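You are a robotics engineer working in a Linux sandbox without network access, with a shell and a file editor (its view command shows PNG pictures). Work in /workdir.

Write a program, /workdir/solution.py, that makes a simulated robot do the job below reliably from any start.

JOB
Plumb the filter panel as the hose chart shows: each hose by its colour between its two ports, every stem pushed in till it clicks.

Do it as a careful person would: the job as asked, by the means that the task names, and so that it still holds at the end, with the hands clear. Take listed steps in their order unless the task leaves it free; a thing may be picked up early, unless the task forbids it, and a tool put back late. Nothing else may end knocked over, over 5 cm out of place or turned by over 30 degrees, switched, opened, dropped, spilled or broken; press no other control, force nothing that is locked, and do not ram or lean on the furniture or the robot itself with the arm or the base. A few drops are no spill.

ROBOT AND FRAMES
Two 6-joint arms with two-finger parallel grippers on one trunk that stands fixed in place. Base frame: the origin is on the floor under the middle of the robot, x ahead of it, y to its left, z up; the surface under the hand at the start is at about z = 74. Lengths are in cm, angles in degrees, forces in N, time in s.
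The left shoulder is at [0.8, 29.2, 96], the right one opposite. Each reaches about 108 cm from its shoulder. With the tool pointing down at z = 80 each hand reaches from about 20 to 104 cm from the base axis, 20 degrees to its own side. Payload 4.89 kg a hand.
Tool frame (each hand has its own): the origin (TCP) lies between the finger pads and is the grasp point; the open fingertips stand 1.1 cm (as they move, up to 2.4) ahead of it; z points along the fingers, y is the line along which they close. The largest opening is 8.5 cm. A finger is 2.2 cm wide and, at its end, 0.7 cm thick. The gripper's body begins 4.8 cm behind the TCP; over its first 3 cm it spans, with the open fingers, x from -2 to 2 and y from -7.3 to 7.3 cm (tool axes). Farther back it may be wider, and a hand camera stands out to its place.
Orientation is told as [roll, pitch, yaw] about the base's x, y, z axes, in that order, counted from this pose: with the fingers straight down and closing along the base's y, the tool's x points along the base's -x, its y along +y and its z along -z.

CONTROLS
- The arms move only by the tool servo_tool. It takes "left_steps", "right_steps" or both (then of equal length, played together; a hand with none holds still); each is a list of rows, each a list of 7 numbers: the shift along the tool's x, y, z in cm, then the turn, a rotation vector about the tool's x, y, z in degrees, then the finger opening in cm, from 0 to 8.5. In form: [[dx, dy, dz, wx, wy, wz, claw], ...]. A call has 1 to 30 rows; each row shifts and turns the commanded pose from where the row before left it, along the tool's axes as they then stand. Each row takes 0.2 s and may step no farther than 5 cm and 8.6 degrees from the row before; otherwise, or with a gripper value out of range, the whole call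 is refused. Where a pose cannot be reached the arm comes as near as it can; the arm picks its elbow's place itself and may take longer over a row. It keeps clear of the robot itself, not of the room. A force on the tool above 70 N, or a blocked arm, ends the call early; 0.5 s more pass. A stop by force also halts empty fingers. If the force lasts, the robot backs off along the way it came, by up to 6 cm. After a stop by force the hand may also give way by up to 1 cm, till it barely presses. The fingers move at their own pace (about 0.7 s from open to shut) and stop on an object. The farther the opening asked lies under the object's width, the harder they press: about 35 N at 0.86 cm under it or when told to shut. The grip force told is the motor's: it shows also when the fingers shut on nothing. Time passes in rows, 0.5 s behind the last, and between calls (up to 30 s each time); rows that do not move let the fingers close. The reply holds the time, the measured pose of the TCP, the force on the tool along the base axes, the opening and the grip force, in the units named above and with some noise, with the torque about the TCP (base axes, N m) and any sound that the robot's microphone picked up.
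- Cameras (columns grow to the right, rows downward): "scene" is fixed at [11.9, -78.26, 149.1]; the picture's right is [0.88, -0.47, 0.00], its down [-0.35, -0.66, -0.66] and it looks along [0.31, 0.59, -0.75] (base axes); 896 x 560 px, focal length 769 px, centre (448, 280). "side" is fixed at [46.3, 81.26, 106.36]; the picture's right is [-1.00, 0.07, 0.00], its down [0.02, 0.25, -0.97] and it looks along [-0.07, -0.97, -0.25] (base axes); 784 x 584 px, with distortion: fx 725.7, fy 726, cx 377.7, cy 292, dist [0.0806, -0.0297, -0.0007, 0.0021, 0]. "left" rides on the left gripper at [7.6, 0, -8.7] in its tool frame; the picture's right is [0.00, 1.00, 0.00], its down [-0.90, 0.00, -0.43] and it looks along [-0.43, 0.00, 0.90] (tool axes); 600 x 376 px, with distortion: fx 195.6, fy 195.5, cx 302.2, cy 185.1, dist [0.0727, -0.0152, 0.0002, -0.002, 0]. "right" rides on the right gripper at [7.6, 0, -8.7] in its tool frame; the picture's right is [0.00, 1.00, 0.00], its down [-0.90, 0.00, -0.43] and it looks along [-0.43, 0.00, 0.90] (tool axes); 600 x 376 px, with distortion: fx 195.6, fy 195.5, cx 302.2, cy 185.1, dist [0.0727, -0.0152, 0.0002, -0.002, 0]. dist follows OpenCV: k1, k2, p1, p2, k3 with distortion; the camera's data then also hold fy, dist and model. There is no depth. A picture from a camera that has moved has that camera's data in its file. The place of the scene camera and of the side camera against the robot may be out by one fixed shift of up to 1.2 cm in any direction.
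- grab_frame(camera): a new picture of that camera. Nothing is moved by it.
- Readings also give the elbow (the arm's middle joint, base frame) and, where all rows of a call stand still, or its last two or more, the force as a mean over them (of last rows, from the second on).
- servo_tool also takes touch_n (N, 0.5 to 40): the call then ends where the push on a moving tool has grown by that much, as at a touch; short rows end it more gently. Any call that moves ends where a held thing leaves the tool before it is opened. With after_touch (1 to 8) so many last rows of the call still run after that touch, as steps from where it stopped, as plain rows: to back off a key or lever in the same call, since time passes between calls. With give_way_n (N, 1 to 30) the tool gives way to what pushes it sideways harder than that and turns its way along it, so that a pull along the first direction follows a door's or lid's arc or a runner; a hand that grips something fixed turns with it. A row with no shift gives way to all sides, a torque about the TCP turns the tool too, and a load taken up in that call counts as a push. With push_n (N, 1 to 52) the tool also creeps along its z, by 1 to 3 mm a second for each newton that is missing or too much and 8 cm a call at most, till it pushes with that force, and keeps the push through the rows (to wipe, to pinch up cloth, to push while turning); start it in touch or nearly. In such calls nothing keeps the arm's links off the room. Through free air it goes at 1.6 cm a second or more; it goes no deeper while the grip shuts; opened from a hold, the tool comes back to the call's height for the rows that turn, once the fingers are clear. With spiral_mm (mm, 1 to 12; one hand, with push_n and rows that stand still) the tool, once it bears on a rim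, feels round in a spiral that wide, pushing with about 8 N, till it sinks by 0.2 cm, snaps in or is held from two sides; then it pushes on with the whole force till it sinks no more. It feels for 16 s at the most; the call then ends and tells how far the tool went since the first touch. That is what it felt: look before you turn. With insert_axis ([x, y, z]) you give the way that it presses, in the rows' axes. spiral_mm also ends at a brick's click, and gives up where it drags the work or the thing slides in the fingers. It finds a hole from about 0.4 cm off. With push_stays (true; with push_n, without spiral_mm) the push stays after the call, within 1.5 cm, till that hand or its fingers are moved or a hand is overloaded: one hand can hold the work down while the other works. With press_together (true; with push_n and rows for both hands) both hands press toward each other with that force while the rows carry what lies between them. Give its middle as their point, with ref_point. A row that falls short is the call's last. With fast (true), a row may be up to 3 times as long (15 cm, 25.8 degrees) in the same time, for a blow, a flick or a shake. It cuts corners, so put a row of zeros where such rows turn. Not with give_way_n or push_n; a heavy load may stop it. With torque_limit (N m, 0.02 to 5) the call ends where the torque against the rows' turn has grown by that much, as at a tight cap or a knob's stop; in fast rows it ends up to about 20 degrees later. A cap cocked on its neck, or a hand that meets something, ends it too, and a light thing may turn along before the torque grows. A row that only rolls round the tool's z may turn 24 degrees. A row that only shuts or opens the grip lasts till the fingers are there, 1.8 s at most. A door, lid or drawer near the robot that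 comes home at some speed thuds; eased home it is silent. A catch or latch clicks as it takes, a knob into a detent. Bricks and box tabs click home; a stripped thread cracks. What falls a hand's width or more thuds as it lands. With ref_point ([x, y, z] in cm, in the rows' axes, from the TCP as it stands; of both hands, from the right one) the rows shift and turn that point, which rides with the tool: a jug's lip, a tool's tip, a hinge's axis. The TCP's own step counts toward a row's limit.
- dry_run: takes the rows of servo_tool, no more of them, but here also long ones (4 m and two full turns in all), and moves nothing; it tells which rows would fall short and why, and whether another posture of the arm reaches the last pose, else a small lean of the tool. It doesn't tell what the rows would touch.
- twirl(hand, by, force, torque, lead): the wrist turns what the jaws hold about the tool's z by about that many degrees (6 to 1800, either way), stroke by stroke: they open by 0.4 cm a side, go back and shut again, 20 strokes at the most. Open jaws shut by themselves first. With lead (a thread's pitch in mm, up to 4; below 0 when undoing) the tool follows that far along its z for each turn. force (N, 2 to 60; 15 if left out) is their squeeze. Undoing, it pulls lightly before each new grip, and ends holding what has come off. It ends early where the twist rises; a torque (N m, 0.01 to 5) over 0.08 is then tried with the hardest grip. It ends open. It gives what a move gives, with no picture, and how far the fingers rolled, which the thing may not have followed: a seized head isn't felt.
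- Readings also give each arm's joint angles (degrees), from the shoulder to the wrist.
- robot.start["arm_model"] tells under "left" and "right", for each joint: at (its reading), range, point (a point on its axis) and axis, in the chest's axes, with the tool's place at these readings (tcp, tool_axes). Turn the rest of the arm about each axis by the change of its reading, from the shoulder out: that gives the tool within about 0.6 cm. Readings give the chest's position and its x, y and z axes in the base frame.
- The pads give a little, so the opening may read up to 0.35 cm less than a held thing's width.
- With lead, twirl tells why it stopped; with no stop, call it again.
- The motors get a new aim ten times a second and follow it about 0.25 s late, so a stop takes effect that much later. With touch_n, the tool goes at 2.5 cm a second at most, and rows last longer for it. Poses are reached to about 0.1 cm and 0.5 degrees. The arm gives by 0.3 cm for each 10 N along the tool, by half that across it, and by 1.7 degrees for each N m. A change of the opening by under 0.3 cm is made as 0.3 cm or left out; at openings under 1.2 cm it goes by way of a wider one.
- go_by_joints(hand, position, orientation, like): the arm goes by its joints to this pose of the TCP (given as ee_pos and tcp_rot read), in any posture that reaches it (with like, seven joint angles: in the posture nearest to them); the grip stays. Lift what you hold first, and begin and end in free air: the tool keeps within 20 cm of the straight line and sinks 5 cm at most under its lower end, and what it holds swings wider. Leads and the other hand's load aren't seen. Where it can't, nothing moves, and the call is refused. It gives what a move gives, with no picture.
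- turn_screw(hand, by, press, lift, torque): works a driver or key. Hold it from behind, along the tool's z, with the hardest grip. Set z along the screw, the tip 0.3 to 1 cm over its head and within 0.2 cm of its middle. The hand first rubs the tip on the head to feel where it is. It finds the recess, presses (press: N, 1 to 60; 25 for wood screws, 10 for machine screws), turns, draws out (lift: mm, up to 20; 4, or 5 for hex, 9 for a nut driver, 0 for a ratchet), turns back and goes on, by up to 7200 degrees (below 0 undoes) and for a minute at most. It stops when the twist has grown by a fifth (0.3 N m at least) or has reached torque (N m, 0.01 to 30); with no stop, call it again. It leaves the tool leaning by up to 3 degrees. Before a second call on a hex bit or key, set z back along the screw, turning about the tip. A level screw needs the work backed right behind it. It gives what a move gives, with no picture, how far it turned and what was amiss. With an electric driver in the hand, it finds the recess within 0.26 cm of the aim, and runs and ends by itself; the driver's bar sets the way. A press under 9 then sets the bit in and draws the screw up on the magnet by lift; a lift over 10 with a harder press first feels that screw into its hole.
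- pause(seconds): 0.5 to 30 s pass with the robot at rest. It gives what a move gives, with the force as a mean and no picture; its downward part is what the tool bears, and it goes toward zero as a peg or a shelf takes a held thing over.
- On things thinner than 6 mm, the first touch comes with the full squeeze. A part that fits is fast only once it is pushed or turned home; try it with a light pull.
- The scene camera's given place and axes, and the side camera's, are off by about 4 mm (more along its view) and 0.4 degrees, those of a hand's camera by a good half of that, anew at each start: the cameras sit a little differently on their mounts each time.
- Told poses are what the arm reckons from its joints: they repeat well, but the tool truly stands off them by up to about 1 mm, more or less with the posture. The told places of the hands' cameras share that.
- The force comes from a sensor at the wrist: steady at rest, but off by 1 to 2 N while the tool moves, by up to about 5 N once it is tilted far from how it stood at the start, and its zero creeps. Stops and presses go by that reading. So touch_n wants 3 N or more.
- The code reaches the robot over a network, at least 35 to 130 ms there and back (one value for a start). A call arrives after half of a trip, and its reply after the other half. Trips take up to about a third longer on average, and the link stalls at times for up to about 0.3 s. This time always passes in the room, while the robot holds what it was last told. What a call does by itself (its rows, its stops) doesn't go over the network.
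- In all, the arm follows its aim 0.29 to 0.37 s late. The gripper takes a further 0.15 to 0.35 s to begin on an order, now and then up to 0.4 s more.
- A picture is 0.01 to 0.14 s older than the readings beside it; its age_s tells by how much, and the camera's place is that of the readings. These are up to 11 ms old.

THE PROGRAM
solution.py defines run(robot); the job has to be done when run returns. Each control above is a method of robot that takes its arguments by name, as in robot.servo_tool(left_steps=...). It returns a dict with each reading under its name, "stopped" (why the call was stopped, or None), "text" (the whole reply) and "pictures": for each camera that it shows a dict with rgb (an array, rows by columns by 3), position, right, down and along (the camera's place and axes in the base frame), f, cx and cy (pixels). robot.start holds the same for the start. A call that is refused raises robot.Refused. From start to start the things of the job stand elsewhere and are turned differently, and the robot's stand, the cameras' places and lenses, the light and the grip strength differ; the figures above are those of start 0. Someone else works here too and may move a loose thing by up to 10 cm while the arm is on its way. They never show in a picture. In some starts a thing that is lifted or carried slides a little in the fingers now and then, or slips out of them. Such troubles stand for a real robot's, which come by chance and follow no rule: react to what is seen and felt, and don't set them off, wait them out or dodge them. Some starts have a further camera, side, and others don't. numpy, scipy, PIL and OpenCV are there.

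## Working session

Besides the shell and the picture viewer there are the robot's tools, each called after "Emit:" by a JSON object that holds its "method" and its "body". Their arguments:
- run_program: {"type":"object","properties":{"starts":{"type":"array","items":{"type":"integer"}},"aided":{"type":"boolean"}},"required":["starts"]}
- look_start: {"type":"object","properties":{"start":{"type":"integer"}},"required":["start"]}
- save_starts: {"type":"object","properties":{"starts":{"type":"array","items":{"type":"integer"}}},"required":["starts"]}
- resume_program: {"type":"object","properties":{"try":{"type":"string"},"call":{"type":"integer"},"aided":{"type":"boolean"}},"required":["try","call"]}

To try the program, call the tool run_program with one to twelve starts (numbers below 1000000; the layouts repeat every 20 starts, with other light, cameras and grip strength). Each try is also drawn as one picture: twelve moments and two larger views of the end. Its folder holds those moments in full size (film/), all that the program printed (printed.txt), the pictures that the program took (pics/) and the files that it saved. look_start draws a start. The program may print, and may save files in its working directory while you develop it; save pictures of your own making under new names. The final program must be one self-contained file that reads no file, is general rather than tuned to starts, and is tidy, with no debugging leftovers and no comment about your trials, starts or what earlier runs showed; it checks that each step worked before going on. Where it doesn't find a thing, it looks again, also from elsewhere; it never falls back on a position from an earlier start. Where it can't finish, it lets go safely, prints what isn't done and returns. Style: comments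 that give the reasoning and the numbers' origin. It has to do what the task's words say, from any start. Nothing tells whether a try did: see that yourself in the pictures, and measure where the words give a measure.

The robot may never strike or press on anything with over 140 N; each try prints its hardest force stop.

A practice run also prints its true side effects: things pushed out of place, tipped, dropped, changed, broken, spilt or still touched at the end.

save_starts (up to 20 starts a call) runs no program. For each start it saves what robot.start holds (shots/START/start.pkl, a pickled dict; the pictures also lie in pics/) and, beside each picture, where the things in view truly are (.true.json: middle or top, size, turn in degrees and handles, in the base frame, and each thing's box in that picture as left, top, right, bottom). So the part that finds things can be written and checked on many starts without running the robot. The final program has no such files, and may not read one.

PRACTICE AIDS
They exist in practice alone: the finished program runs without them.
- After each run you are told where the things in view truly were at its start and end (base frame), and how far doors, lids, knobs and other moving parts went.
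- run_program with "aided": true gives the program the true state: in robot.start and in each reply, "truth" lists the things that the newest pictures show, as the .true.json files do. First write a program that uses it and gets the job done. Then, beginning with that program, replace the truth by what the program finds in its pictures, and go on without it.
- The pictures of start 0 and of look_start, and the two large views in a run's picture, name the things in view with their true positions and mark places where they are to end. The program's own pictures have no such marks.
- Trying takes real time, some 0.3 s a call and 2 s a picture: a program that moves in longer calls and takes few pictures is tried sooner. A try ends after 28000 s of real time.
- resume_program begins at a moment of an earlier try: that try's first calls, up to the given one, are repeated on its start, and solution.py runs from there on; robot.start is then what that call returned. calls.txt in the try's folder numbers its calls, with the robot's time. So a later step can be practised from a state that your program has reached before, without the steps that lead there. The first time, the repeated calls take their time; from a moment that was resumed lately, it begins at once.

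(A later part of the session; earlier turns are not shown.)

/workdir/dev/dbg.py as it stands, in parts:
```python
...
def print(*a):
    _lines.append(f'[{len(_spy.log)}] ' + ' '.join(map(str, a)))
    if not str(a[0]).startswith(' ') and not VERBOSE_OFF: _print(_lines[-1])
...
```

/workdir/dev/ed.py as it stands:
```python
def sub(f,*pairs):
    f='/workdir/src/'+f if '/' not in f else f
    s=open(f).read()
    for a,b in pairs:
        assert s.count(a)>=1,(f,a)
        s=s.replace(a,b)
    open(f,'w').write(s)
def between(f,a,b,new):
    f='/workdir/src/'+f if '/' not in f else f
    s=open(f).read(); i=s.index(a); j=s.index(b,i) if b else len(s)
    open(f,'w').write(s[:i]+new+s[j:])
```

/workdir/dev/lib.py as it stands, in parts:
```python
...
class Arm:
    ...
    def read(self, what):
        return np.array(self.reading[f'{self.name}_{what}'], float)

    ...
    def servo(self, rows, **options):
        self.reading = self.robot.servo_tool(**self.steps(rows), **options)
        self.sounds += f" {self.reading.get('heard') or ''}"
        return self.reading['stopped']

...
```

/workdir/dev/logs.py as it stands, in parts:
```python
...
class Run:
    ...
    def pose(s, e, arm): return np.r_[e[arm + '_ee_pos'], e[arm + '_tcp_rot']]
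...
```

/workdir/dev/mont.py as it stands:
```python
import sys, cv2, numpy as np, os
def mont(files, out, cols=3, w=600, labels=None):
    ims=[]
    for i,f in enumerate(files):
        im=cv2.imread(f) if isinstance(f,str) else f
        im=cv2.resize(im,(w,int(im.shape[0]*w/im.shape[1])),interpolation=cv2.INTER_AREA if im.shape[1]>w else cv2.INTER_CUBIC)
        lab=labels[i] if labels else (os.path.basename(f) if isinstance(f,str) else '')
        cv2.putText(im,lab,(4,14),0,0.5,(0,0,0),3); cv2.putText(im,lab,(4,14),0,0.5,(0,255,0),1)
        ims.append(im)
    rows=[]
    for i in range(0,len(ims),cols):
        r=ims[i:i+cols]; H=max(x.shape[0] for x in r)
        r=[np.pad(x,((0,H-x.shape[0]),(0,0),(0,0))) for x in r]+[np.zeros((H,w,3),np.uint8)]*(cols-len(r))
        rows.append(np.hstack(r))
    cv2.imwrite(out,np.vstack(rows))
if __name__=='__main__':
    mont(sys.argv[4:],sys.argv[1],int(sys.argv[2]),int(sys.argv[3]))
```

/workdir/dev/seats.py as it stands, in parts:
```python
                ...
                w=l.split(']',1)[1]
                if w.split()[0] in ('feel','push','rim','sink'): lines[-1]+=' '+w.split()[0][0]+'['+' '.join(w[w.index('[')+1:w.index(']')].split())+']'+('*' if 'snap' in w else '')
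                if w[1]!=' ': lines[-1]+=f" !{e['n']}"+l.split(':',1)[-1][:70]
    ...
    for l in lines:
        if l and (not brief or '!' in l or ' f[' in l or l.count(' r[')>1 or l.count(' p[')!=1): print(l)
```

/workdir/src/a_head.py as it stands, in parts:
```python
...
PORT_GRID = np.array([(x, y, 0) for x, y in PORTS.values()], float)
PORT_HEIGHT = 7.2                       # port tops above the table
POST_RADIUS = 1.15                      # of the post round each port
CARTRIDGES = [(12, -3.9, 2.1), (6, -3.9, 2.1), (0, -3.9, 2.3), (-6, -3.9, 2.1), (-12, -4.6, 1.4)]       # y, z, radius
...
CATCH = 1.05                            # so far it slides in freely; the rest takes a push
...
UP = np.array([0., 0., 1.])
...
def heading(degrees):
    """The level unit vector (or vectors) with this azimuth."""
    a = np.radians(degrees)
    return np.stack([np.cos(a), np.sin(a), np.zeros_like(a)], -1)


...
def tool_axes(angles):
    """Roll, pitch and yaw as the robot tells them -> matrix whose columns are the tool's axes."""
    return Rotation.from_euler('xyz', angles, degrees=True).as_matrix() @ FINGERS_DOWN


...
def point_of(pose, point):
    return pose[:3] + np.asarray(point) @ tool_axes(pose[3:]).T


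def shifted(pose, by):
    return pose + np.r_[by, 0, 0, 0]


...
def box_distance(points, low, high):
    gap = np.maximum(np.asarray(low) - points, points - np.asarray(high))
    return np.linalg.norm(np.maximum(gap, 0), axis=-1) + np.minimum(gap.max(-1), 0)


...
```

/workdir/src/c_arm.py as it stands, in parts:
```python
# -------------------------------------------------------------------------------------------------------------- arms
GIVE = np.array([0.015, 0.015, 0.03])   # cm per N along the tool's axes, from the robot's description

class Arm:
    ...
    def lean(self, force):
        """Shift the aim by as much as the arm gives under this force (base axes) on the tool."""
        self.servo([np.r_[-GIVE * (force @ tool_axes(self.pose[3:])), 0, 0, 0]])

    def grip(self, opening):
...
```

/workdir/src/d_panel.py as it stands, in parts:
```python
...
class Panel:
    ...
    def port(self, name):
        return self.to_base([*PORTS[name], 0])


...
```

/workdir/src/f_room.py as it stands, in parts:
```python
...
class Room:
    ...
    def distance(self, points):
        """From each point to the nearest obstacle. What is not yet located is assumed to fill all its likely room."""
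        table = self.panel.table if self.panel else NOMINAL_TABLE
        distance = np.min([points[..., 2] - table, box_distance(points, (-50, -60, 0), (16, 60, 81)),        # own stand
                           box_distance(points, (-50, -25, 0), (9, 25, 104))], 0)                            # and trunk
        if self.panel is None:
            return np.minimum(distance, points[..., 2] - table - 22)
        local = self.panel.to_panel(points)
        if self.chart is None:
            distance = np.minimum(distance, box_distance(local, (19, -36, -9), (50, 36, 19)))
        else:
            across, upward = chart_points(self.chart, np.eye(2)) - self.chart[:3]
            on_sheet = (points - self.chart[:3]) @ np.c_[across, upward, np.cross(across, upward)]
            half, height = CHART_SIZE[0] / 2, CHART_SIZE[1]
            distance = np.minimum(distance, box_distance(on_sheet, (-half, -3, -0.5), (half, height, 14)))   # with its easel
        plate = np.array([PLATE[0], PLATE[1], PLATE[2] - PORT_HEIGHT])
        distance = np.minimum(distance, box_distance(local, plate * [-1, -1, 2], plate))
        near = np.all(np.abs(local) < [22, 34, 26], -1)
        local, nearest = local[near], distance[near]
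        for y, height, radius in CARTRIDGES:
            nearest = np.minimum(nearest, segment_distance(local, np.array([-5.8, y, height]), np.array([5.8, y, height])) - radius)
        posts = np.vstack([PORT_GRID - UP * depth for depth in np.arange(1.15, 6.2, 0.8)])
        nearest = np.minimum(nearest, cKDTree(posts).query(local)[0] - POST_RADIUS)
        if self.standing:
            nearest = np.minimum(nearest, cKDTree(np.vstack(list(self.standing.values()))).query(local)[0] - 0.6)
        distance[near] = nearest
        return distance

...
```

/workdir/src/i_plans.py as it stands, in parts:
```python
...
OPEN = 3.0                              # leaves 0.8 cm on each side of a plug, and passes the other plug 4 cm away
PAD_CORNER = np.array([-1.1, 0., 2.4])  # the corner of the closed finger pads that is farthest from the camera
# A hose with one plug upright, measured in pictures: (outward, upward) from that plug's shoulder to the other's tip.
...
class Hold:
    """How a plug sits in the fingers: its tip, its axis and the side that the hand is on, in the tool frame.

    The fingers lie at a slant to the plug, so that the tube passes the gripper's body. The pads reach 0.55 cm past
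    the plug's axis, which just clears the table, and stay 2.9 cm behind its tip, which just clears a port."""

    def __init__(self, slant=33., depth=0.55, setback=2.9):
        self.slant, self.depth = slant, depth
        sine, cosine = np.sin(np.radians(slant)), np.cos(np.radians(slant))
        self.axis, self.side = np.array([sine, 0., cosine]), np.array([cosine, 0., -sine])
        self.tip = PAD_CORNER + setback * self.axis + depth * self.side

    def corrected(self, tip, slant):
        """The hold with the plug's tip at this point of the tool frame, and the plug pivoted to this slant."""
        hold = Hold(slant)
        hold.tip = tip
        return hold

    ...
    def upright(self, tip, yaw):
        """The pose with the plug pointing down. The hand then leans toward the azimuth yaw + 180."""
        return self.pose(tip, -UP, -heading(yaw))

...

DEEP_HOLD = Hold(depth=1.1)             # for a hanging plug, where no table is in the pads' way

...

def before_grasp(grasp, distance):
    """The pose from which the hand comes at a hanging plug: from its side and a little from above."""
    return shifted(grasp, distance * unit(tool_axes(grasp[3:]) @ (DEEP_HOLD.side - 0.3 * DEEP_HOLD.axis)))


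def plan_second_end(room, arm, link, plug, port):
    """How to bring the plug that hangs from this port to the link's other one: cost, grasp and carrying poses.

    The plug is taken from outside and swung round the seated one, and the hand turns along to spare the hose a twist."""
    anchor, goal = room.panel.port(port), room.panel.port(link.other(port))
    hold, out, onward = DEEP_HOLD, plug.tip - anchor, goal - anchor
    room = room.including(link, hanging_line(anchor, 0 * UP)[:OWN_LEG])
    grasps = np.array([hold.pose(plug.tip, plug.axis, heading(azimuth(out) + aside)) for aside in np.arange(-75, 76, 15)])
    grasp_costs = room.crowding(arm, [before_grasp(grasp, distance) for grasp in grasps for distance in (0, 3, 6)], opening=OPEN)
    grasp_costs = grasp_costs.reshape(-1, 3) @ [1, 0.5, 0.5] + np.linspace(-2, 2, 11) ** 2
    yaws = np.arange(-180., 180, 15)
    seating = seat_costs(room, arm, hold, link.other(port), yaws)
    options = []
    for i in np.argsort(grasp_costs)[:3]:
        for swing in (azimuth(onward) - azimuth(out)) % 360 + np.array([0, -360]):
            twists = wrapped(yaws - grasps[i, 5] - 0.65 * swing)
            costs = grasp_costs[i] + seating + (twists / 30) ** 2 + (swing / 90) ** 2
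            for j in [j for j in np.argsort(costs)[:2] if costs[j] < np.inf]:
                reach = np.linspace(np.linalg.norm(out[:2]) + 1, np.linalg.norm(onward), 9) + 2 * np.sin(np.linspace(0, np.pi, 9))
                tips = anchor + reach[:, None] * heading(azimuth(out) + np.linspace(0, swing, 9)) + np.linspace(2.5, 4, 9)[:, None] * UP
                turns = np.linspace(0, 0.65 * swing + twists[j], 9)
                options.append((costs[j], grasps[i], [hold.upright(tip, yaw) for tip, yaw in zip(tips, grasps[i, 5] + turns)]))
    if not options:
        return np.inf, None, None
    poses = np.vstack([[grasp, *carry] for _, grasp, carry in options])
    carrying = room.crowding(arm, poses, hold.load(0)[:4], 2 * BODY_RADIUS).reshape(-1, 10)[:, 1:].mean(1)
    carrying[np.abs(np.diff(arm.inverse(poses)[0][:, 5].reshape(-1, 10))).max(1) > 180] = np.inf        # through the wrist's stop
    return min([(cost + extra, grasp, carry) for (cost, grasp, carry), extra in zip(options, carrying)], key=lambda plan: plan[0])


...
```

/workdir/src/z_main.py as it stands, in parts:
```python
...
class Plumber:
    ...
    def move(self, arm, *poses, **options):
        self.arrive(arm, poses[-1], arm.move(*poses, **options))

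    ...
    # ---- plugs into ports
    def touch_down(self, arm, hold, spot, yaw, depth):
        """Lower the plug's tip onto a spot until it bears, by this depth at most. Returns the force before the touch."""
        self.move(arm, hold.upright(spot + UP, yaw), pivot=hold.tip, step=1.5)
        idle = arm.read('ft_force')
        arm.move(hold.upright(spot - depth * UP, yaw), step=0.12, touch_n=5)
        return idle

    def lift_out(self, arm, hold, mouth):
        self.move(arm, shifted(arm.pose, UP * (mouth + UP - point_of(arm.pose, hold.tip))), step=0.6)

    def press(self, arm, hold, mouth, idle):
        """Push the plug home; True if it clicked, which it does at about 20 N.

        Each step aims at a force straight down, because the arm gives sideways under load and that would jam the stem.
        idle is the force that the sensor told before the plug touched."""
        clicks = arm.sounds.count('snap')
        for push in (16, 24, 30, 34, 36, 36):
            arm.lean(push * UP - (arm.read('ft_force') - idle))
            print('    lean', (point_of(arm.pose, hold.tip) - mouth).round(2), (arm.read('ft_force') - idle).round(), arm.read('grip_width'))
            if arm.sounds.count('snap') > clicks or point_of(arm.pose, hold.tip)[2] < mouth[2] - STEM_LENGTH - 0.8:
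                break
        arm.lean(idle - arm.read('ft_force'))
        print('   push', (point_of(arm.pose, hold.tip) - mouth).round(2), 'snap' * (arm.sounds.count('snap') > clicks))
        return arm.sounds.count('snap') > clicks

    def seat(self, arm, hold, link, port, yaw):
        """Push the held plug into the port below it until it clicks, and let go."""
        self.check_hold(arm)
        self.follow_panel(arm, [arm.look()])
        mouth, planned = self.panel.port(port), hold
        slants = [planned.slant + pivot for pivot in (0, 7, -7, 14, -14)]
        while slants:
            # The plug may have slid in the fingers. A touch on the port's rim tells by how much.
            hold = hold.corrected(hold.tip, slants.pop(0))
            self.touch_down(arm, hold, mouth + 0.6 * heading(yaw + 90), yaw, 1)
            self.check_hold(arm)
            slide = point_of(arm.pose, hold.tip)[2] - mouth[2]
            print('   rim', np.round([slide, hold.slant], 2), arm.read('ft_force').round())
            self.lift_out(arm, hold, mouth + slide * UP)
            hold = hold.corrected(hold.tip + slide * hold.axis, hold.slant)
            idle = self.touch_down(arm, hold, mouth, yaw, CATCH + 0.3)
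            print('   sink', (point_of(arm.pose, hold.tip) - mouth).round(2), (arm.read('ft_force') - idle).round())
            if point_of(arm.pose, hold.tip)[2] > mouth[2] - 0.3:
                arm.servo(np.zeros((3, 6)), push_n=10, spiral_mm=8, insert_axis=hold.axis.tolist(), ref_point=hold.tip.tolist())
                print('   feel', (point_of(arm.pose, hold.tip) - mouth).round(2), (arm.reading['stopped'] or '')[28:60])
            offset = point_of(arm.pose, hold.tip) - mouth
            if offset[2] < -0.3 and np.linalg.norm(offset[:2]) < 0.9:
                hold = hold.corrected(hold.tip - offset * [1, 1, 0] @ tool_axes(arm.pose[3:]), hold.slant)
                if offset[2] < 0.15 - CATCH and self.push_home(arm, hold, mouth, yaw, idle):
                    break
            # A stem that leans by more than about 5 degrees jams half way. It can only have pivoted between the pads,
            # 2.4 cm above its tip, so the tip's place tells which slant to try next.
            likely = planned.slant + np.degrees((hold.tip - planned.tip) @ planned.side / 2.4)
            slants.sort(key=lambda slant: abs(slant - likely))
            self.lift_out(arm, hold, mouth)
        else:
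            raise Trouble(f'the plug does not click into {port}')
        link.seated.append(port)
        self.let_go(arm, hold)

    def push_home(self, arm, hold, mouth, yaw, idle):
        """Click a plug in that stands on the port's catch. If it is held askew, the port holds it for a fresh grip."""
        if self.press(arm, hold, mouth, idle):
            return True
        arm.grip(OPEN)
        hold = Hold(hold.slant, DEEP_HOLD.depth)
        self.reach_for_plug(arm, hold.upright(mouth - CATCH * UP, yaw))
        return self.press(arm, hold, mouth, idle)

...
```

View /workdir/v/a.png

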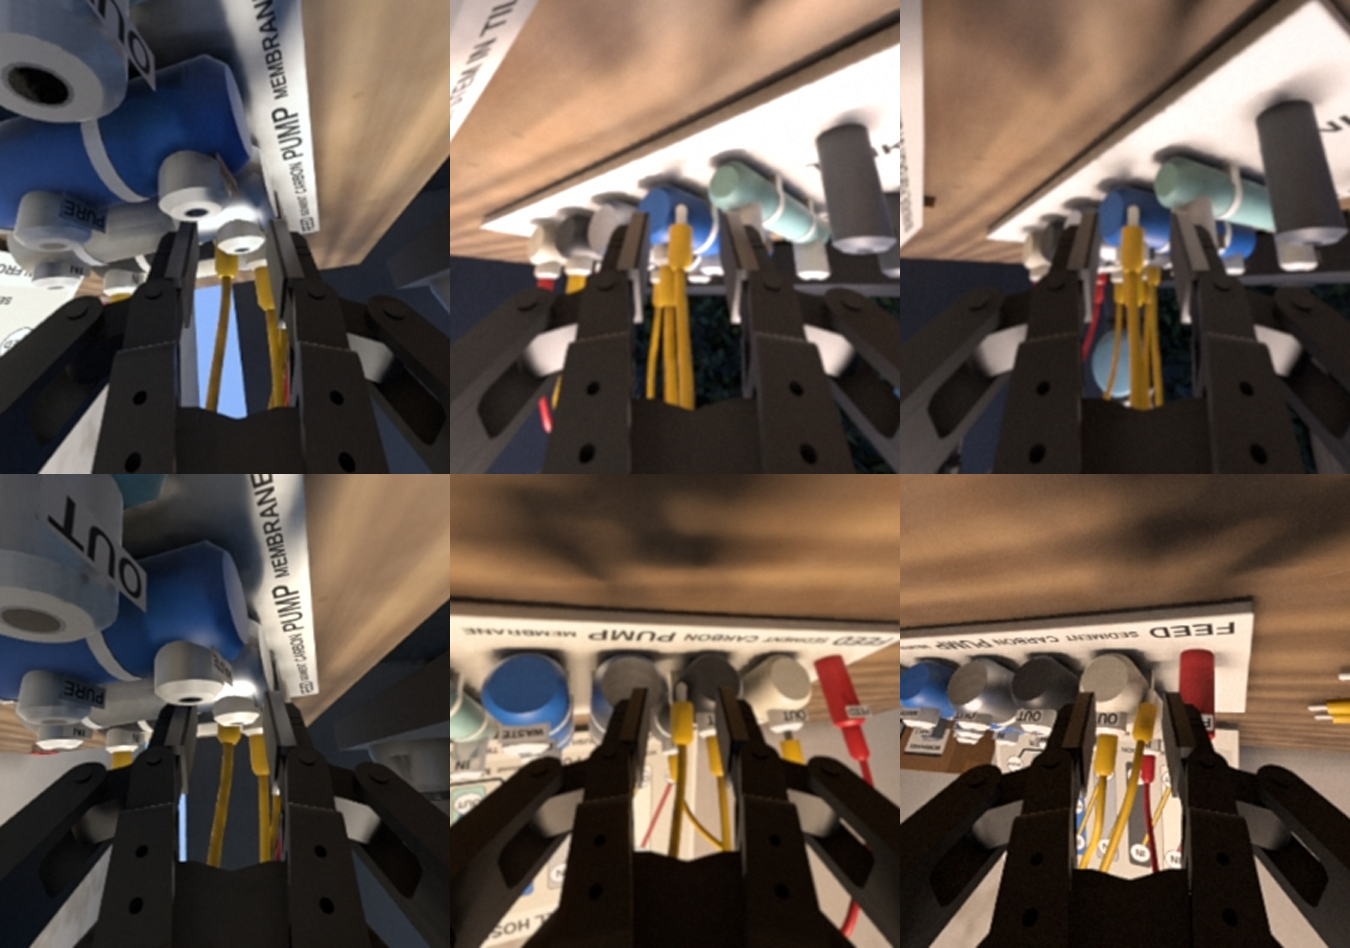

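```bash
cd /workdir/dev; python3 - <<'E'
from ed import *
sub('a_head.py',("POST_RADIUS = 1.15 ","POST_RADIUS = 1.25 "))
sub('f_room.py',('''        posts = np.vstack([PORT_GRID - UP * depth for depth in np.arange(1.15, 6.2, 0.8)])
        nearest = np.minimum(nearest, cKDTree(posts).query(local)[0] - POST_RADIUS)
''','''        beside_post = np.c_[cKDTree(PORT_GRID[:, :2]).query(local[:, :2])[0], local[:, 2]]
        nearest = np.minimum(nearest, box_distance(beside_post, (-POST_RADIUS, -PORT_HEIGHT), (POST_RADIUS, 0)))
'''))
between('i_plans.py','def before_grasp(','def plan_second_end','''def before_grasp(grasp, distance):
    """The pose from which the fingers slide along their length round a plug."""
    return shifted(grasp, -distance * tool_axes(grasp[3:])[:, 2])


''')
sub('i_plans.py',("for distance in (0, 3, 6)], opening=OPEN)","for distance in (0, 2, 6)], opening=OPEN)"))
sub('z_main.py',('''            idle = self.touch_down(arm, hold, mouth, yaw, CATCH + 0.3)
            print('   sink', (point_of(arm.pose, hold.tip) - mouth).round(2), (arm.read('ft_force') - idle).round())
            if point_of(arm.pose, hold.tip)[2] > mouth[2] - 0.3:
                arm.servo(np.zeros((3, 6)), push_n=10, spiral_mm=8, insert_axis=hold.axis.tolist(), ref_point=hold.tip.tolist())
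                print('   feel', (point_of(arm.pose, hold.tip) - mouth).round(2), (arm.reading['stopped'] or '')[28:60])
''','''            self.move(arm, hold.upright(mouth + 0.4 * UP, yaw))
            idle = arm.read('ft_force')
            arm.servo(np.zeros((3, 6)), push_n=12, spiral_mm=6, insert_axis=hold.axis.tolist(), ref_point=hold.tip.tolist())
            print('   feel', (point_of(arm.pose, hold.tip) - mouth).round(2), (arm.reading['stopped'] or '')[28:60])
'''),
('''            self.touch_down(arm, hold, mouth + 0.6 * heading(yaw + 90), yaw, 1)
''','''            rim = mouth + 0.6 * heading(yaw + 90)
            self.move(arm, hold.upright(rim + 0.9 * UP, yaw), pivot=hold.tip, step=1.5)
            arm.move(hold.upright(rim - UP, yaw), step=0.12, touch_n=5)
'''),
("            self.lift_out(arm, hold, mouth + slide * UP)\n            hold = hold.corrected(hold.tip + slide * hold.axis, hold.slant)\n            self.move(arm, hold.upright(mouth + 0.4 * UP, yaw))\n",
 "            hold = hold.corrected(hold.tip + slide * hold.axis, hold.slant)\n            self.move(arm, hold.upright(rim + 0.5 * UP, yaw), hold.upright(mouth + 0.4 * UP, yaw))\n"),
("            self.lift_out(arm, hold, mouth)\n","            self.move(arm, shifted(arm.pose, UP * (mouth + UP - point_of(arm.pose, hold.tip))), step=0.6)\n"))
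between('z_main.py','    def touch_down(','    def press(','')
E
python3 logs.py 031_start13 345 360 | cut -c1-220;  python3 seats.py -a 031_start13 031_start9 031_start5 | grep -E "met something|apart|pop" | cut -c1-300
```

```text
345 first_end/seat/touch_down l 17 {'touch_n': 5} t=573.0 [ 81.    -7.4   85.76   0.2  -25.9   31.9 ] F [1. 1. 2.] w 1.43  ): the force on the tool changed by as much as was asked; the commanded pose now l
346 first_end/seat/lift_out l 2  t=574.2 [ 81.    -7.38  86.7    0.2  -25.9   31.9 ] F [ 1.  1. -0.] w 1.43  
347 first_end/seat/touch_down l 1  t=575.2 [ 81.31  -7.98  86.83  -0.2  -26.    32.1 ] F [1. 1. 1.] w 1.43  
348 first_end/seat/touch_down l 21 {'touch_n': 5} t=578.8 [ 81.28  -7.95  85.46  -0.3  -26.    32.1 ] F [1. 1. 2.] w 1.43  ): the force on the tool changed by as much as was asked; the commanded pose now l
349 first_end/seat l 3 {'push_n': 10, 'spiral_mm': 8} t=587.4 [ 81.05  -8.26  84.74   0.1  -27.    32.2 ] F [1. 1. 3.] w 1.43  : it sank and bears again, or is held from two sides; the commanded pose is now th
350 first_end/seat/push_home/press l 1  t=588.3 [ 81.05  -8.26  84.74   0.1  -27.    32.2 ] F [-2.  1.  8.] w 1.43  
351 first_end/seat/push_home/press l 1  t=589.2 [ 81.04  -8.27  84.73   0.   -27.3   32.3 ] F [-3.  2. 15.] w 1.43  
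352 first_end/seat/push_home/press l 1  t=590.1 [ 81.04  -8.26  84.72   0.   -27.5   32.4 ] F [-6.  2. 21.] w 1.43  
353 first_end/seat/push_home/press l 1  t=591.1 [ 81.04  -8.23  84.69  -0.3  -27.8   32.5 ] F [-5.  2. 25.] w 1.43  
354 first_end/seat/push_home/press l 1  t=592.0 [ 81.05  -8.22  84.64  -0.3  -28.1   32.5 ] F [-6.  2. 29.] w 1.4  
355 first_end/seat/push_home/press l 1  t=593.0 [ 81.04  -8.19  84.51  -0.5  -28.2   32.6 ] F [-2.  1. 29.] w 1.4  
356 first_end/seat/push_home/press l 1  t=593.9 [ 81.04  -8.18  84.51  -0.5  -27.9   32.5 ] F [ 4.  1. 17.] w 1.4  
357 first_end/seat/push_home/grip l 1  t=595.6 [ 81.02  -8.18  84.5   -0.5  -28.1   32.5 ] F [1. 1. 1.] w 3.0  
358 /seat/push_home/reach_for_plug l 2 {'touch_n': 6} t=596.8 [ 81.22  -7.78  83.79   0.5  -24.5   32.  ] F [1. 1. 1.] w 3.0  
359 recover/grip l 1  t=597.7 [ 81.23  -7.77  83.79   0.5  -24.5   32.1 ] F [1. 1. 1.] w 3.0  
360 recover l 3  t=599.1 [ 80.18  -8.41  89.45   0.5  -24.5   32.1 ] F [2. 1. 0.] w 3.0  
 326 l A (+0.2 -0.1 +0.0 90°) (-0.0 -0.0 +0.0 2°) r[3.0e-02 3.3e+01] s[0.06 0.02 -0.47] r[-1.e-02 4.e+01] s[0.01 -0. -0.34] r[0.05 26.] s[-0.01 -0.03 -0.3] f[-0.19 -0.27 -1.] p[0.07 0.08 -1.21] !358 the fingers met something before the plug !378 no hose to take !398 no hose to take
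 498 r A (-0.0 -0.0 -0.0 90°) (-0.0 -0.0 +0.0 0°) r[-1.0e-02 3.3e+01] s[0.11 -0.03 -0.46] r[0. 26.] s[0.01 0. -0.4] r[2.e-02 4.e+01] s[-0.02 0.02 -0.39] r[0.02 19.] s[0.02 -0.06 -0.33] r[4.0e-02 4.7e+01] s[-0.02 0.09 -0.25] f[0.22 -0.58 -0.92] p[0.04 -0.22 -1.25] !542 the fingers met something befor
 156 r B (-0.2 -0.0 -0.0 11°) (-0.2 +0.1 -0.0 2°) r[-0.14 33.] s[-0.01 0. -0.46] r[0. 26.] s[-0.02 0.02 -0.33] r[3.e-02 4.e+01] s[0. -0. -0.3] f[0.07 -0.01 -0.94] p[0.11 0.07 -1.2] !185 the fingers met something before the plug !197 the hanging plug cannot be reached
 221 r B (-) !221 the fingers are 0.0 cm apart, so they hold no plug
 250 l A (-0.1 -0.1 -0.0 90°) (-0.1 -0.0 +0.0 3°) r[-0.13 33.] s[0.04 -0.03 -0.18] f[0.07 -0. -1.1] p[0.12 -0.12 -1.95]* !292 the fingers met something before the plug !317 the fingers met something before the plug !342 the fingers met something before the plug
 685 r B (-) (-) r[-0.4 33.] s[0.1 -0.01 -0.2] f[0.14 -0.01 -1.08] p[0. 0.02 -1.45] !702 the fingers met something before the plug
 717 r B (-) !717 the fingers are 0.0 cm apart, so they hold no plug !738 the hanging plug cannot be reached
  53 l A (-0.3 +0.2 -0.1 90°) (-0.2 +0.5 +0.1 1°) r[0.14 57.] s[0.07 -0. -0.22] f[0.05 -0.04 -1.08] p[0.01 -0.01 -1.16] (-0.7 +0.5 +0.0 1°) !76 the fingers are 2.2 cm apart, so they hold no plug
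 716 r B (-) (-) r[-0.38 33.] s[0. -0.01 0.17] f[-0.42 -0.63 -1.41] p[0.02 0.02 -1.44] (-) !735 the fingers are 0.0 cm apart, so they hold no plug
```

```bash
cd /workdir/dev; python3 - <<'E'
from logs import *
X=[];Y=[]
for name in ['030_start0','030_start13','030_start6','031_start13','031_start6','031_start3']:
    r=Run(name); prev=None
    for e in r.log:
        if e['call']!='servo_tool': continue
        h=[k for k in e['args'] if k.endswith('_steps')][0][:-6]
        if e['chain'].endswith('press') and prev['chain'].endswith('press') and not e.get('heard') and not prev.get('heard'):
            A=tool_axes(r.pose(e,h)[3:]); d=np.array(e['args'][h+'_steps'][0][:3]); m=(r.pose(e,h)-r.pose(prev,h))[:3]@A
            dF=(np.array(e[h+'_ft_force'])-prev[h+'_ft_force'])@A
            if np.linalg.norm(m)<0.15: X.append(d-m); Y.append(dF)
        prev=e
X=np.array(X);Y=np.array(Y); print(len(X))
K=np.linalg.lstsq(X,Y,rcond=None)[0]; print(K.round(1)); print((Y-X@K).std(0)); print(X[:,2].std(),X.std(0))
E
```

```text
165
[[-29.5  -5.   -5. ]
 [  8.3  -2.4   9.9]
 [  2.4   2.  -20.5]]
[1.73 1.63 1.62]
0.2551459009342919 [0.12 0.03 0.26]
```

```bash
cd /workdir/dev; python3 - <<'E'
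from ed import *
sub('c_arm.py',("GIVE = np.array([0.015, 0.015, 0.03])   # cm per N along the tool's axes, from the robot's description","GIVE = np.array([0.025, 0.025, 0.042])  # cm per N along the tool's axes, measured while pushing a plug"),
('''        """Shift the aim by as much as the arm gives under this force (base axes) on the tool."""
        self.servo([np.r_[-GIVE * (force @ tool_axes(self.pose[3:])), 0, 0, 0]])
''','''        """Shift the aim by as much as the arm gives under this force (base axes) on the tool. Returns that shift."""
        axes = tool_axes(self.pose[3:])
        self.servo([np.r_[-GIVE * (force @ axes), 0, 0, 0]])
        return axes @ (-GIVE * (force @ axes))
'''))
sub('z_main.py',("        clicks = arm.sounds.count('snap')\n","        clicks, aim = arm.sounds.count('snap'), arm.pose[:3]\n"),
("            arm.lean(push * UP","            aim += arm.lean(push * UP"),
("        arm.lean(idle - arm.read('ft_force'))\n","        arm.move(shifted(arm.pose, arm.pose[:3] - aim))         # takes the aim back to where the tool is\n"),
("(16, 24, 30, 34, 36, 36)","(16, 23, 28, 33, 36)"),
("2.4 cm above its tip","3 cm above its tip"),("planned.side / 2.4","planned.side / 3"),
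("Hold(hold.slant, DEEP_HOLD.depth)","Hold(hold.slant, DEEP_HOLD.depth, DEEP_HOLD.free)"))
between('i_plans.py','    The fingers lie at a slant to the plug','    def corrected','''    The fingers lie at a slant to the plug, so that the tube passes the gripper's body. The pads reach depth past the
    plug's axis; 0.55 cm just clears the table. They leave so much of its length free, which clears the port."""

    def __init__(self, slant=33., depth=0.55, free=2.):
        self.slant, self.depth, self.free = slant, depth, free
        sine, cosine = np.sin(np.radians(slant)), np.cos(np.radians(slant))
        self.axis, self.side = np.array([sine, 0., cosine]), np.array([cosine, 0., -sine])
        self.tip = PAD_CORNER + (free + PAD_WIDTH * sine) * self.axis + depth * self.side

''')
sub('i_plans.py',("PAD_CORNER = np","PAD_WIDTH = 2.2\nPAD_CORNER = np"),("DEEP_HOLD = Hold(depth=1.1)             #","DEEP_HOLD = Hold(depth=1.1, free=2.2)   #"))
E
sed -i "s/in ('feel','push','rim','sink')/in ('feel','push','rim')/; s/if l and (not brief or '!' in l or ' f\[' in l or/if l and (not brief or '!' in l or/" seats.py
cd ..; ./build.sh src/z_main.py dev/dbg.py
```

```text
1359 solution.py
```

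Emit:
{"method": "run_program", "body": {"starts": [0,2,6,9,3,5], "aided": true}}

```text
start 0: the program ran to its end; ended at 817 s after 516 calls; force stops 0; side effects: none; picture: runs/032_start0/film.png
truly, at the start (base frame, cm): red hose middle [33.3, 30.3, 74.4]; red hose plug middle [30.8, 21.5, 74.7], turned 4.0 degrees; red hose plug middle [34.8, 21.3, 74.7], turned 173.0 degrees; yellow hose middle [40.6, 25.2, 74.4]; yellow hose plug middle [38.5, 16.3, 74.7], turned 5.0 degrees; yellow hose plug middle [42.5, 16.3, 74.7], turned 174.0 degrees; yellow hose middle [51.3, 30.3, 74.4]; yellow hose plug middle [47.6, 22.0, 74.7], turned -5.0 degrees; yellow hose plug middle [51.5, 21.2, 74.7], turned 163.0 degrees; yellow hose middle [65.6, 23.7, 74.4]; yellow hose plug middle [65.1, 14.5, 74.7], turned 15.0 degrees; yellow hose plug middle [69.0, 15.2, 74.7], turned -176.0 degrees; blue hose middle [32.4, -48.6, 74.4]; blue hose plug middle [32.4, -39.4, 74.7], turned 7.0 degrees; blue hose plug middle [36.3, -40.3, 74.7], turned 139.0 degrees; blue hose middle [47.0, -49.9, 74.4]
truly, at the end (base frame, cm): red hose middle [44.0, 5.2, 90.2]; red hose plug middle [38.3, 7.9, 81.7], turned -141.0 degrees; red hose plug middle [49.7, 2.5, 81.7], turned -177.0 degrees; yellow hose middle [44.9, -6.4, 90.2]; yellow hose plug middle [38.9, -4.1, 81.7], turned -162.0 degrees; yellow hose plug middle [50.3, -9.5, 81.7], turned -139.0 degrees; yellow hose middle [45.0, -12.0, 89.7]; yellow hose plug middle [50.6, -15.5, 81.7], turned -136.0 degrees; yellow hose plug middle [39.1, -10.1, 81.7], turned 151.0 degrees; yellow hose middle [44.3, 0.1, 89.7]; yellow hose plug middle [50.0, -3.5, 81.7], turned -135.0 degrees; yellow hose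 plug middle [38.6, 1.9, 81.7], turned 131.0 degrees; blue hose middle [48.3, -17.8, 89.8]; blue hose plug middle [45.0, -15.8, 81.7], turned -47.0 degrees; blue hose plug middle [50.9, -21.5, 81.7], turned 62.0 degrees; blue hose middle [45.7, -24.3, 90.3]
real 935

start 2: the program ran to its end; ended at 773 s after 515 calls; force stops 0; side effects: none; picture: runs/032_start2/film.png
truly, at the start (base frame, cm): red hose middle [37.4, 26.3, 74.4]; red hose plug middle [38.7, 17.3, 74.7], turned 28.0 degrees; red hose plug middle [42.5, 18.7, 74.7], turned -164.0 degrees; yellow hose middle [48.1, 25.8, 74.4]; yellow hose plug middle [46.3, 16.8, 74.7], turned 7.0 degrees; yellow hose plug middle [50.3, 16.9, 74.7], turned 176.0 degrees; yellow hose middle [55.5, 28.9, 74.4]; yellow hose plug middle [55.8, 19.8, 74.7], turned 20.0 degrees; yellow hose plug middle [59.7, 20.8, 74.7], turned -171.0 degrees; yellow hose middle [72.4, 25.9, 74.4]; yellow hose plug middle [67.1, 18.4, 74.7], turned -16.0 degrees; yellow hose plug middle [70.8, 16.9, 74.7], turned 152.0 degrees; blue hose middle [35.9, -39.0, 74.4]; blue hose plug middle [36.2, -29.9, 74.7], turned 5.0 degrees; blue hose plug middle [40.1, -30.9, 74.7], turned 139.0 degrees; blue hose middle [53.4, -48.7, 74.4]
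truly, at the end (base frame, cm): red hose middle [56.4, 5.4, 90.2]; red hose plug middle [62.1, 3.3, 81.7], turned 103.0 degrees; red hose plug middle [50.6, 8.4, 81.7], turned 122.0 degrees; yellow hose middle [56.8, 0.8, 89.8]; yellow hose plug middle [62.6, -2.7, 81.7], turned -135.0 degrees; yellow hose plug middle [51.0, 2.4, 81.7], turned 115.0 degrees; yellow hose middle [58.0, -5.5, 89.3]; yellow hose plug middle [63.0, -8.7, 81.7], turned -37.0 degrees; yellow hose plug middle [51.5, -3.6, 81.7], turned -128.0 degrees; yellow hose middle [57.6, -11.1, 89.7]; yellow hose plug middle [63.4, -14.7, 81.7], turned -132.0 degrees; yellow hose plug middle [51.9, -9.6, 81.7], turned 114.0 degrees; blue hose middle [58.5, -22.9, 89.6]; blue hose plug middle [52.8, -21.5, 81.7], turned -63.0 degrees; blue hose plug middle [64.3, -26.7, 81.7], turned 61.0 degrees; blue hose middle [61.2, -17.1, 89.9]
real 957

start 6: the program ran to its end; ended at 780 s after 503 calls; force stops 0; side effects: none; picture: runs/032_start6/film.png
truly, at the start (base frame, cm): red hose middle [31.1, 35.1, 74.4]; red hose plug middle [27.1, 26.9, 74.7], turned -7.0 degrees; red hose plug middle [31.0, 25.9, 74.7], turned 162.0 degrees; yellow hose middle [40.4, 35.0, 74.4]; yellow hose plug middle [38.0, 26.2, 74.7], turned 3.0 degrees; yellow hose plug middle [42.0, 26.0, 74.7], turned 172.0 degrees; yellow hose middle [50.2, 33.2, 74.4]; yellow hose plug middle [47.5, 24.5, 74.7], turned 1.0 degrees; yellow hose plug middle [51.4, 24.1, 74.7], turned 169.0 degrees; yellow hose middle [68.2, 29.6, 74.4]; yellow hose plug middle [66.8, 20.6, 74.7], turned 10.0 degrees; yellow hose plug middle [70.8, 20.9, 74.7], turned 178.0 degrees; blue hose middle [37.0, -42.5,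 74.4]; blue hose plug middle [31.5, -35.2, 74.7], turned 44.0 degrees; blue hose plug middle [35.1, -33.6, 74.7], turned 178.0 degrees; blue hose middle [44.1, -40.9, 74.4]
truly, at the end (base frame, cm): red hose middle [39.8, 10.2, 90.3]; red hose plug middle [33.6, 11.5, 81.7], turned -94.0 degrees; red hose plug middle [45.8, 8.0, 81.7], turned -86.0 degrees; yellow hose middle [43.4, -6.9, 89.6]; yellow hose plug middle [49.5, -9.6, 81.7], turned -119.0 degrees; yellow hose plug middle [37.4, -6.1, 81.7], turned 144.0 degrees; yellow hose middle [40.9, 4.7, 89.7]; yellow hose plug middle [47.0, 2.2, 81.7], turned -128.0 degrees; yellow hose plug middle [34.9, 5.6, 81.7], turned 137.0 degrees; yellow hose middle [42.5, -1.6, 90.2]; yellow hose plug middle [36.2, -0.2, 81.7], turned -152.0 degrees; yellow hose plug middle [48.3, -3.7, 81.7], turned -129.0 degrees; blue hose middle [46.1, -19.1, 90.3]; blue hose plug middle [52.1, -21.3, 81.7], turned 104.0 degrees; blue hose plug middle [39.9, -17.8, 81.7], turned 82.0 degrees; blue hose middle [47.8, -12.4, 89.8]
real 935

start 9: the program ran to its end; ended at 900 s after 577 calls; force stops 0; side effects: none; picture: runs/032_start9/film.png
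truly, at the start (base frame, cm): red hose middle [42.8, 45.8, 74.4]; red hose plug middle [43.2, 36.7, 74.7], turned 22.0 degrees; red hose plug middle [47.1, 37.8, 74.7], turned -169.0 degrees; yellow hose middle [54.0, 45.8, 74.4]; yellow hose plug middle [52.7, 36.8, 74.7], turned 10.0 degrees; yellow hose plug middle [56.6, 37.0, 74.7], turned 178.0 degrees; yellow hose middle [64.5, 43.5, 74.4]; yellow hose plug middle [62.5, 34.6, 74.7], turned 6.0 degrees; yellow hose plug middle [66.5, 34.6, 74.7], turned 174.0 degrees; yellow hose middle [85.5, 33.0, 74.4]; yellow hose plug middle [81.2, 25.0, 74.7], turned -10.0 degrees; yellow hose plug middle [85.0, 23.8, 74.7], turned 158.0 degrees; blue hose middle [41.8, -30.5, 74.4]; blue hose plug middle [42.6, -21.4, 74.7], turned 1.0 degrees; blue hose plug middle [46.5, -22.6, 74.7], turned 133.0 degrees; blue hose middle [55.8, -30.6, 74.4]
truly, at the end (base frame, cm): red hose middle [66.3, 20.0, 90.0]; red hose plug middle [71.0, 15.9, 81.7], turned 8.0 degrees; red hose plug middle [60.7, 23.3, 81.7], turned -73.0 degrees; yellow hose middle [63.7, 2.7, 89.7]; yellow hose plug middle [68.7, -1.9, 81.7], turned -146.0 degrees; yellow hose plug middle [58.4, 5.4, 81.7], turned 111.0 degrees; yellow hose middle [65.3, 14.5, 89.8]; yellow hose plug middle [70.2, 10.0, 81.7], turned -149.0 degrees; yellow hose plug middle [60.0, 17.3, 81.7], turned 110.0 degrees; yellow hose middle [65.4, 8.3, 89.4]; yellow hose plug middle [69.4, 4.0, 81.7], turned -14.0 degrees; yellow hose plug middle [59.2, 11.4, 81.7], turned -138.0 degrees; blue hose middle [65.9, -3.7, 89.9]; blue hose plug middle [63.1, -1.2, 81.7], turned -70.0 degrees; blue hose plug middle [67.9, -7.8, 81.7], turned 46.0 degrees; blue hose middle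 [62.2, -9.8, 90.3]
real 1096

start 3: the program ran to its end; ended at 820 s after 522 calls; force stops 0; side effects: none; picture: runs/032_start3/film.png
truly, at the start (base frame, cm): red hose middle [37.0, 34.2, 74.4]; red hose plug middle [39.8, 25.5, 74.7], turned 37.0 degrees; red hose plug middle [43.2, 27.6, 74.7], turned -154.0 degrees; yellow hose middle [46.5, 35.0, 74.4]; yellow hose plug middle [48.4, 26.1, 74.7], turned 31.0 degrees; yellow hose plug middle [52.1, 27.8, 74.7], turned -161.0 degrees; yellow hose middle [59.8, 31.4, 74.4]; yellow hose plug middle [57.5, 22.5, 74.7], turned 4.0 degrees; yellow hose plug middle [61.5, 22.4, 74.7], turned 173.0 degrees; yellow hose middle [68.5, 34.4, 74.4]; yellow hose plug middle [66.2, 25.5, 74.7], turned 4.0 degrees; yellow hose plug middle [70.2, 25.4, 74.7], turned 172.0 degrees; blue hose middle [46.8, -39.9, 74.4]; blue hose plug middle [42.3, -31.8, 74.7], turned 177.0 degrees; blue hose plug middle [46.0, -30.9, 74.7], turned -164.0 degrees; blue hose middle [54.4, -44.6, 74.7]
truly, at the end (base frame, cm): red hose middle [54.5, 10.8, 90.0]; red hose plug middle [60.1, 8.8, 81.7], turned 114.0 degrees; red hose plug middle [48.7, 14.3, 81.7], turned 176.0 degrees; yellow hose middle [55.8, 0.2, 89.4]; yellow hose plug middle [60.6, -3.3, 81.7], turned -15.0 degrees; yellow hose plug middle [49.2, 2.3, 81.7], turned -127.0 degrees; yellow hose middle [55.2, -5.6, 89.8]; yellow hose plug middle [60.8, -9.2, 81.7], turned -142.0 degrees; yellow hose plug middle [49.4, -3.7, 81.7], turned 118.0 degrees; yellow hose middle [54.7, 6.5, 89.8]; yellow hose plug middle [60.3, 2.8, 81.7], turned -136.0 degrees; yellow hose plug middle [49.0, 8.3, 81.7], turned 111.0 degrees; blue hose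 middle [58.5, -11.6, 89.8]; blue hose plug middle [55.3, -9.5, 81.7], turned -48.0 degrees; blue hose plug middle [61.1, -15.2, 81.7], turned 60.0 degrees; blue hose middle [55.6, -18.5, 90.3]
real 1008

start 5: the program ran to its end; ended at 979 s after 613 calls; force stops 0; side effects: none; picture: runs/032_start5/film.png
truly, at the start (base frame, cm): red hose middle [35.6, 29.4, 74.4]; red hose plug middle [38.1, 20.7, 74.7], turned -154.0 degrees; red hose plug middle [41.6, 22.6, 74.7], turned -154.0 degrees; yellow hose middle [49.2, 29.3, 74.4]; yellow hose plug middle [46.1, 20.7, 74.7], turned -1.0 degrees; yellow hose plug middle [50.1, 20.2, 74.7], turned 167.0 degrees; yellow hose middle [70.7, 18.7, 75.0]; yellow hose plug middle [69.0, 10.0, 74.7], turned 0.0 degrees; yellow hose plug middle [73.0, 9.8, 74.7], turned -177.0 degrees; yellow hose middle [70.0, 27.6, 74.4]; yellow hose plug middle [68.9, 18.6, 74.7], turned 9.0 degrees; yellow hose plug middle [72.9, 19.0, 74.7], turned 2.0 degrees; blue hose middle [41.3, -45.3, 74.4]; blue hose plug middle [41.2, -36.2, 74.7], turned 8.0 degrees; blue hose plug middle [45.1, -37.0, 74.7], turned 140.0 degrees; blue hose middle [51.4, -46.3, 74.4]
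truly, at the end (base frame, cm): red hose middle [35.6, 29.4, 74.4]; red hose plug middle [38.1, 20.7, 74.7], turned -154.0 degrees; red hose plug middle [41.6, 22.6, 74.7], turned -154.0 degrees; yellow hose middle [57.7, -1.3, 90.1]; yellow hose plug middle [58.1, -1.1, 80.9], turned 170.0 degrees; yellow hose plug middle [57.4, -3.7, 81.7], turned 176.0 degrees; yellow hose middle [61.5, -7.9, 75.7]; yellow hose plug middle [60.6, -18.1, 76.1], turned 166.0 degrees; yellow hose plug middle [50.2, -7.6, 76.1], turned 77.0 degrees; yellow hose middle [52.9, -6.4, 89.2]; yellow hose plug middle [57.9, -9.7, 81.7], turned -32.0 degrees; yellow hose plug middle [46.3, -4.6, 81.7], turned -136.0 degrees; blue hose middle [56.3, -18.6, 90.5]; blue hose plug middle [58.9, -21.7, 81.7], turned 40.0 degrees; blue hose plug middle [52.8, -16.1, 81.7], turned 3.0 degrees; blue hose middle [60.6, -22.2, 79.3]
real 1178
```

```bash
cd /workdir/dev; cp ../solution.py ../v/sol_032.py; python3 seats.py 032_start{0,2,6,9,3,5} | cut -c1-420
```

```text
032_start0 grip 35.7 clicks 14 t 816.8
032_start2 grip 32.6 clicks 14 t 772.7
032_start6 grip 29.5 clicks 14 t 779.9
 472 l B (-) (-) r[-0.34 33.] f[0.45 0.07 -0.55] r[-0.01 40.] f[0.02 0.02 -1.12] p[0.03 -0.01 -1.61]*
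032_start9 grip 34.5 clicks 14 t 899.9
  53 l A (-0.1 -0.4 -0.0 90°) (-0.2 -0.4 -0.0 11°) r[-0.22 33.] f[0.62 0.33 -1.46] p[0.56 -0.02 -1.7] (-) !72 the fingers are 0.0 cm apart, so they hold no plug
 274 l B (-0.2 +0.2 -0.1 10°) (-0.2 +0.2 -0.0 1°) r[-0.2 33.] f[0. 0.56 -0.64] r[-0.12 47.] f[0.01 0.51 -1.02] p[0.03 -0.02 -1.61]*
 448 r A (-) (-) r[-0.03 33.] f[-0.02 -0. -1.12] p[0.03 0.11 -1.67]* !470 the hanging plug cannot be reached
032_start3 grip 36.3 clicks 14 t 820.1
 355 r B (-0.1 -0.1 +0.0 11°) (-0.0 -0.1 +0.0 1°) r[-0.08 33.] f[-0.05 -0.01 -0.96] p[0.07 0.07 -1.39] (+0.1 +0.1 -0.0 1°) p[0.1 0.1 -1.64]*
032_start5 grip 31.5 clicks 8 t 979.0
 !46 no hose to take !66 no hose to take !86 no hose to take
 217 l B (+0.2 -0.0 -0.0 1°) !pop@218 (+0.1 -0.2 +0.0 3°) r[0.12 33.] f[0.22 -0.36 -0.33] r[-0.45 26.] f[-0.77 -0.25 -0.42] r[-1.03 47.] f[-0.45 -0.58 -0.82] r[-0.79 40.] f[-0.49 -0.77 -0.27] r[0.37 19.] f[-0.72 -1.2 -1.45] !244 the plug does not click into PUMP IN
 276 l B (+0.3 -0.3 +0.1 8°) (+0.2 -0.3 +0.0 4°) r[0.12 33.] f[-0.08 -0.28 -1.07] p[0.11 0.09 -2.23]* !308 no hose to take !328 no hose to take !348 no hose to take
 377 r A (-) (-) r[-0.02 33.] f[0.26 -0.17 -0.39] r[-0.38 40.] f[-0.23 -0.81 -1.62] p[0.06 -0.24 -2.14] (-) !401 the fingers are 0.0 cm apart, so they hold no plug
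 462 r B (-0.4 -0.6 -0.1 7°) (-0.4 -0.5 -0.1 4°) r[-0.4 33.] f[0.29 -0.35 -1.21] p[0.06 0.01 -1.73]* !491 no hose to take !511 no hose to take !531 no hose to take
```

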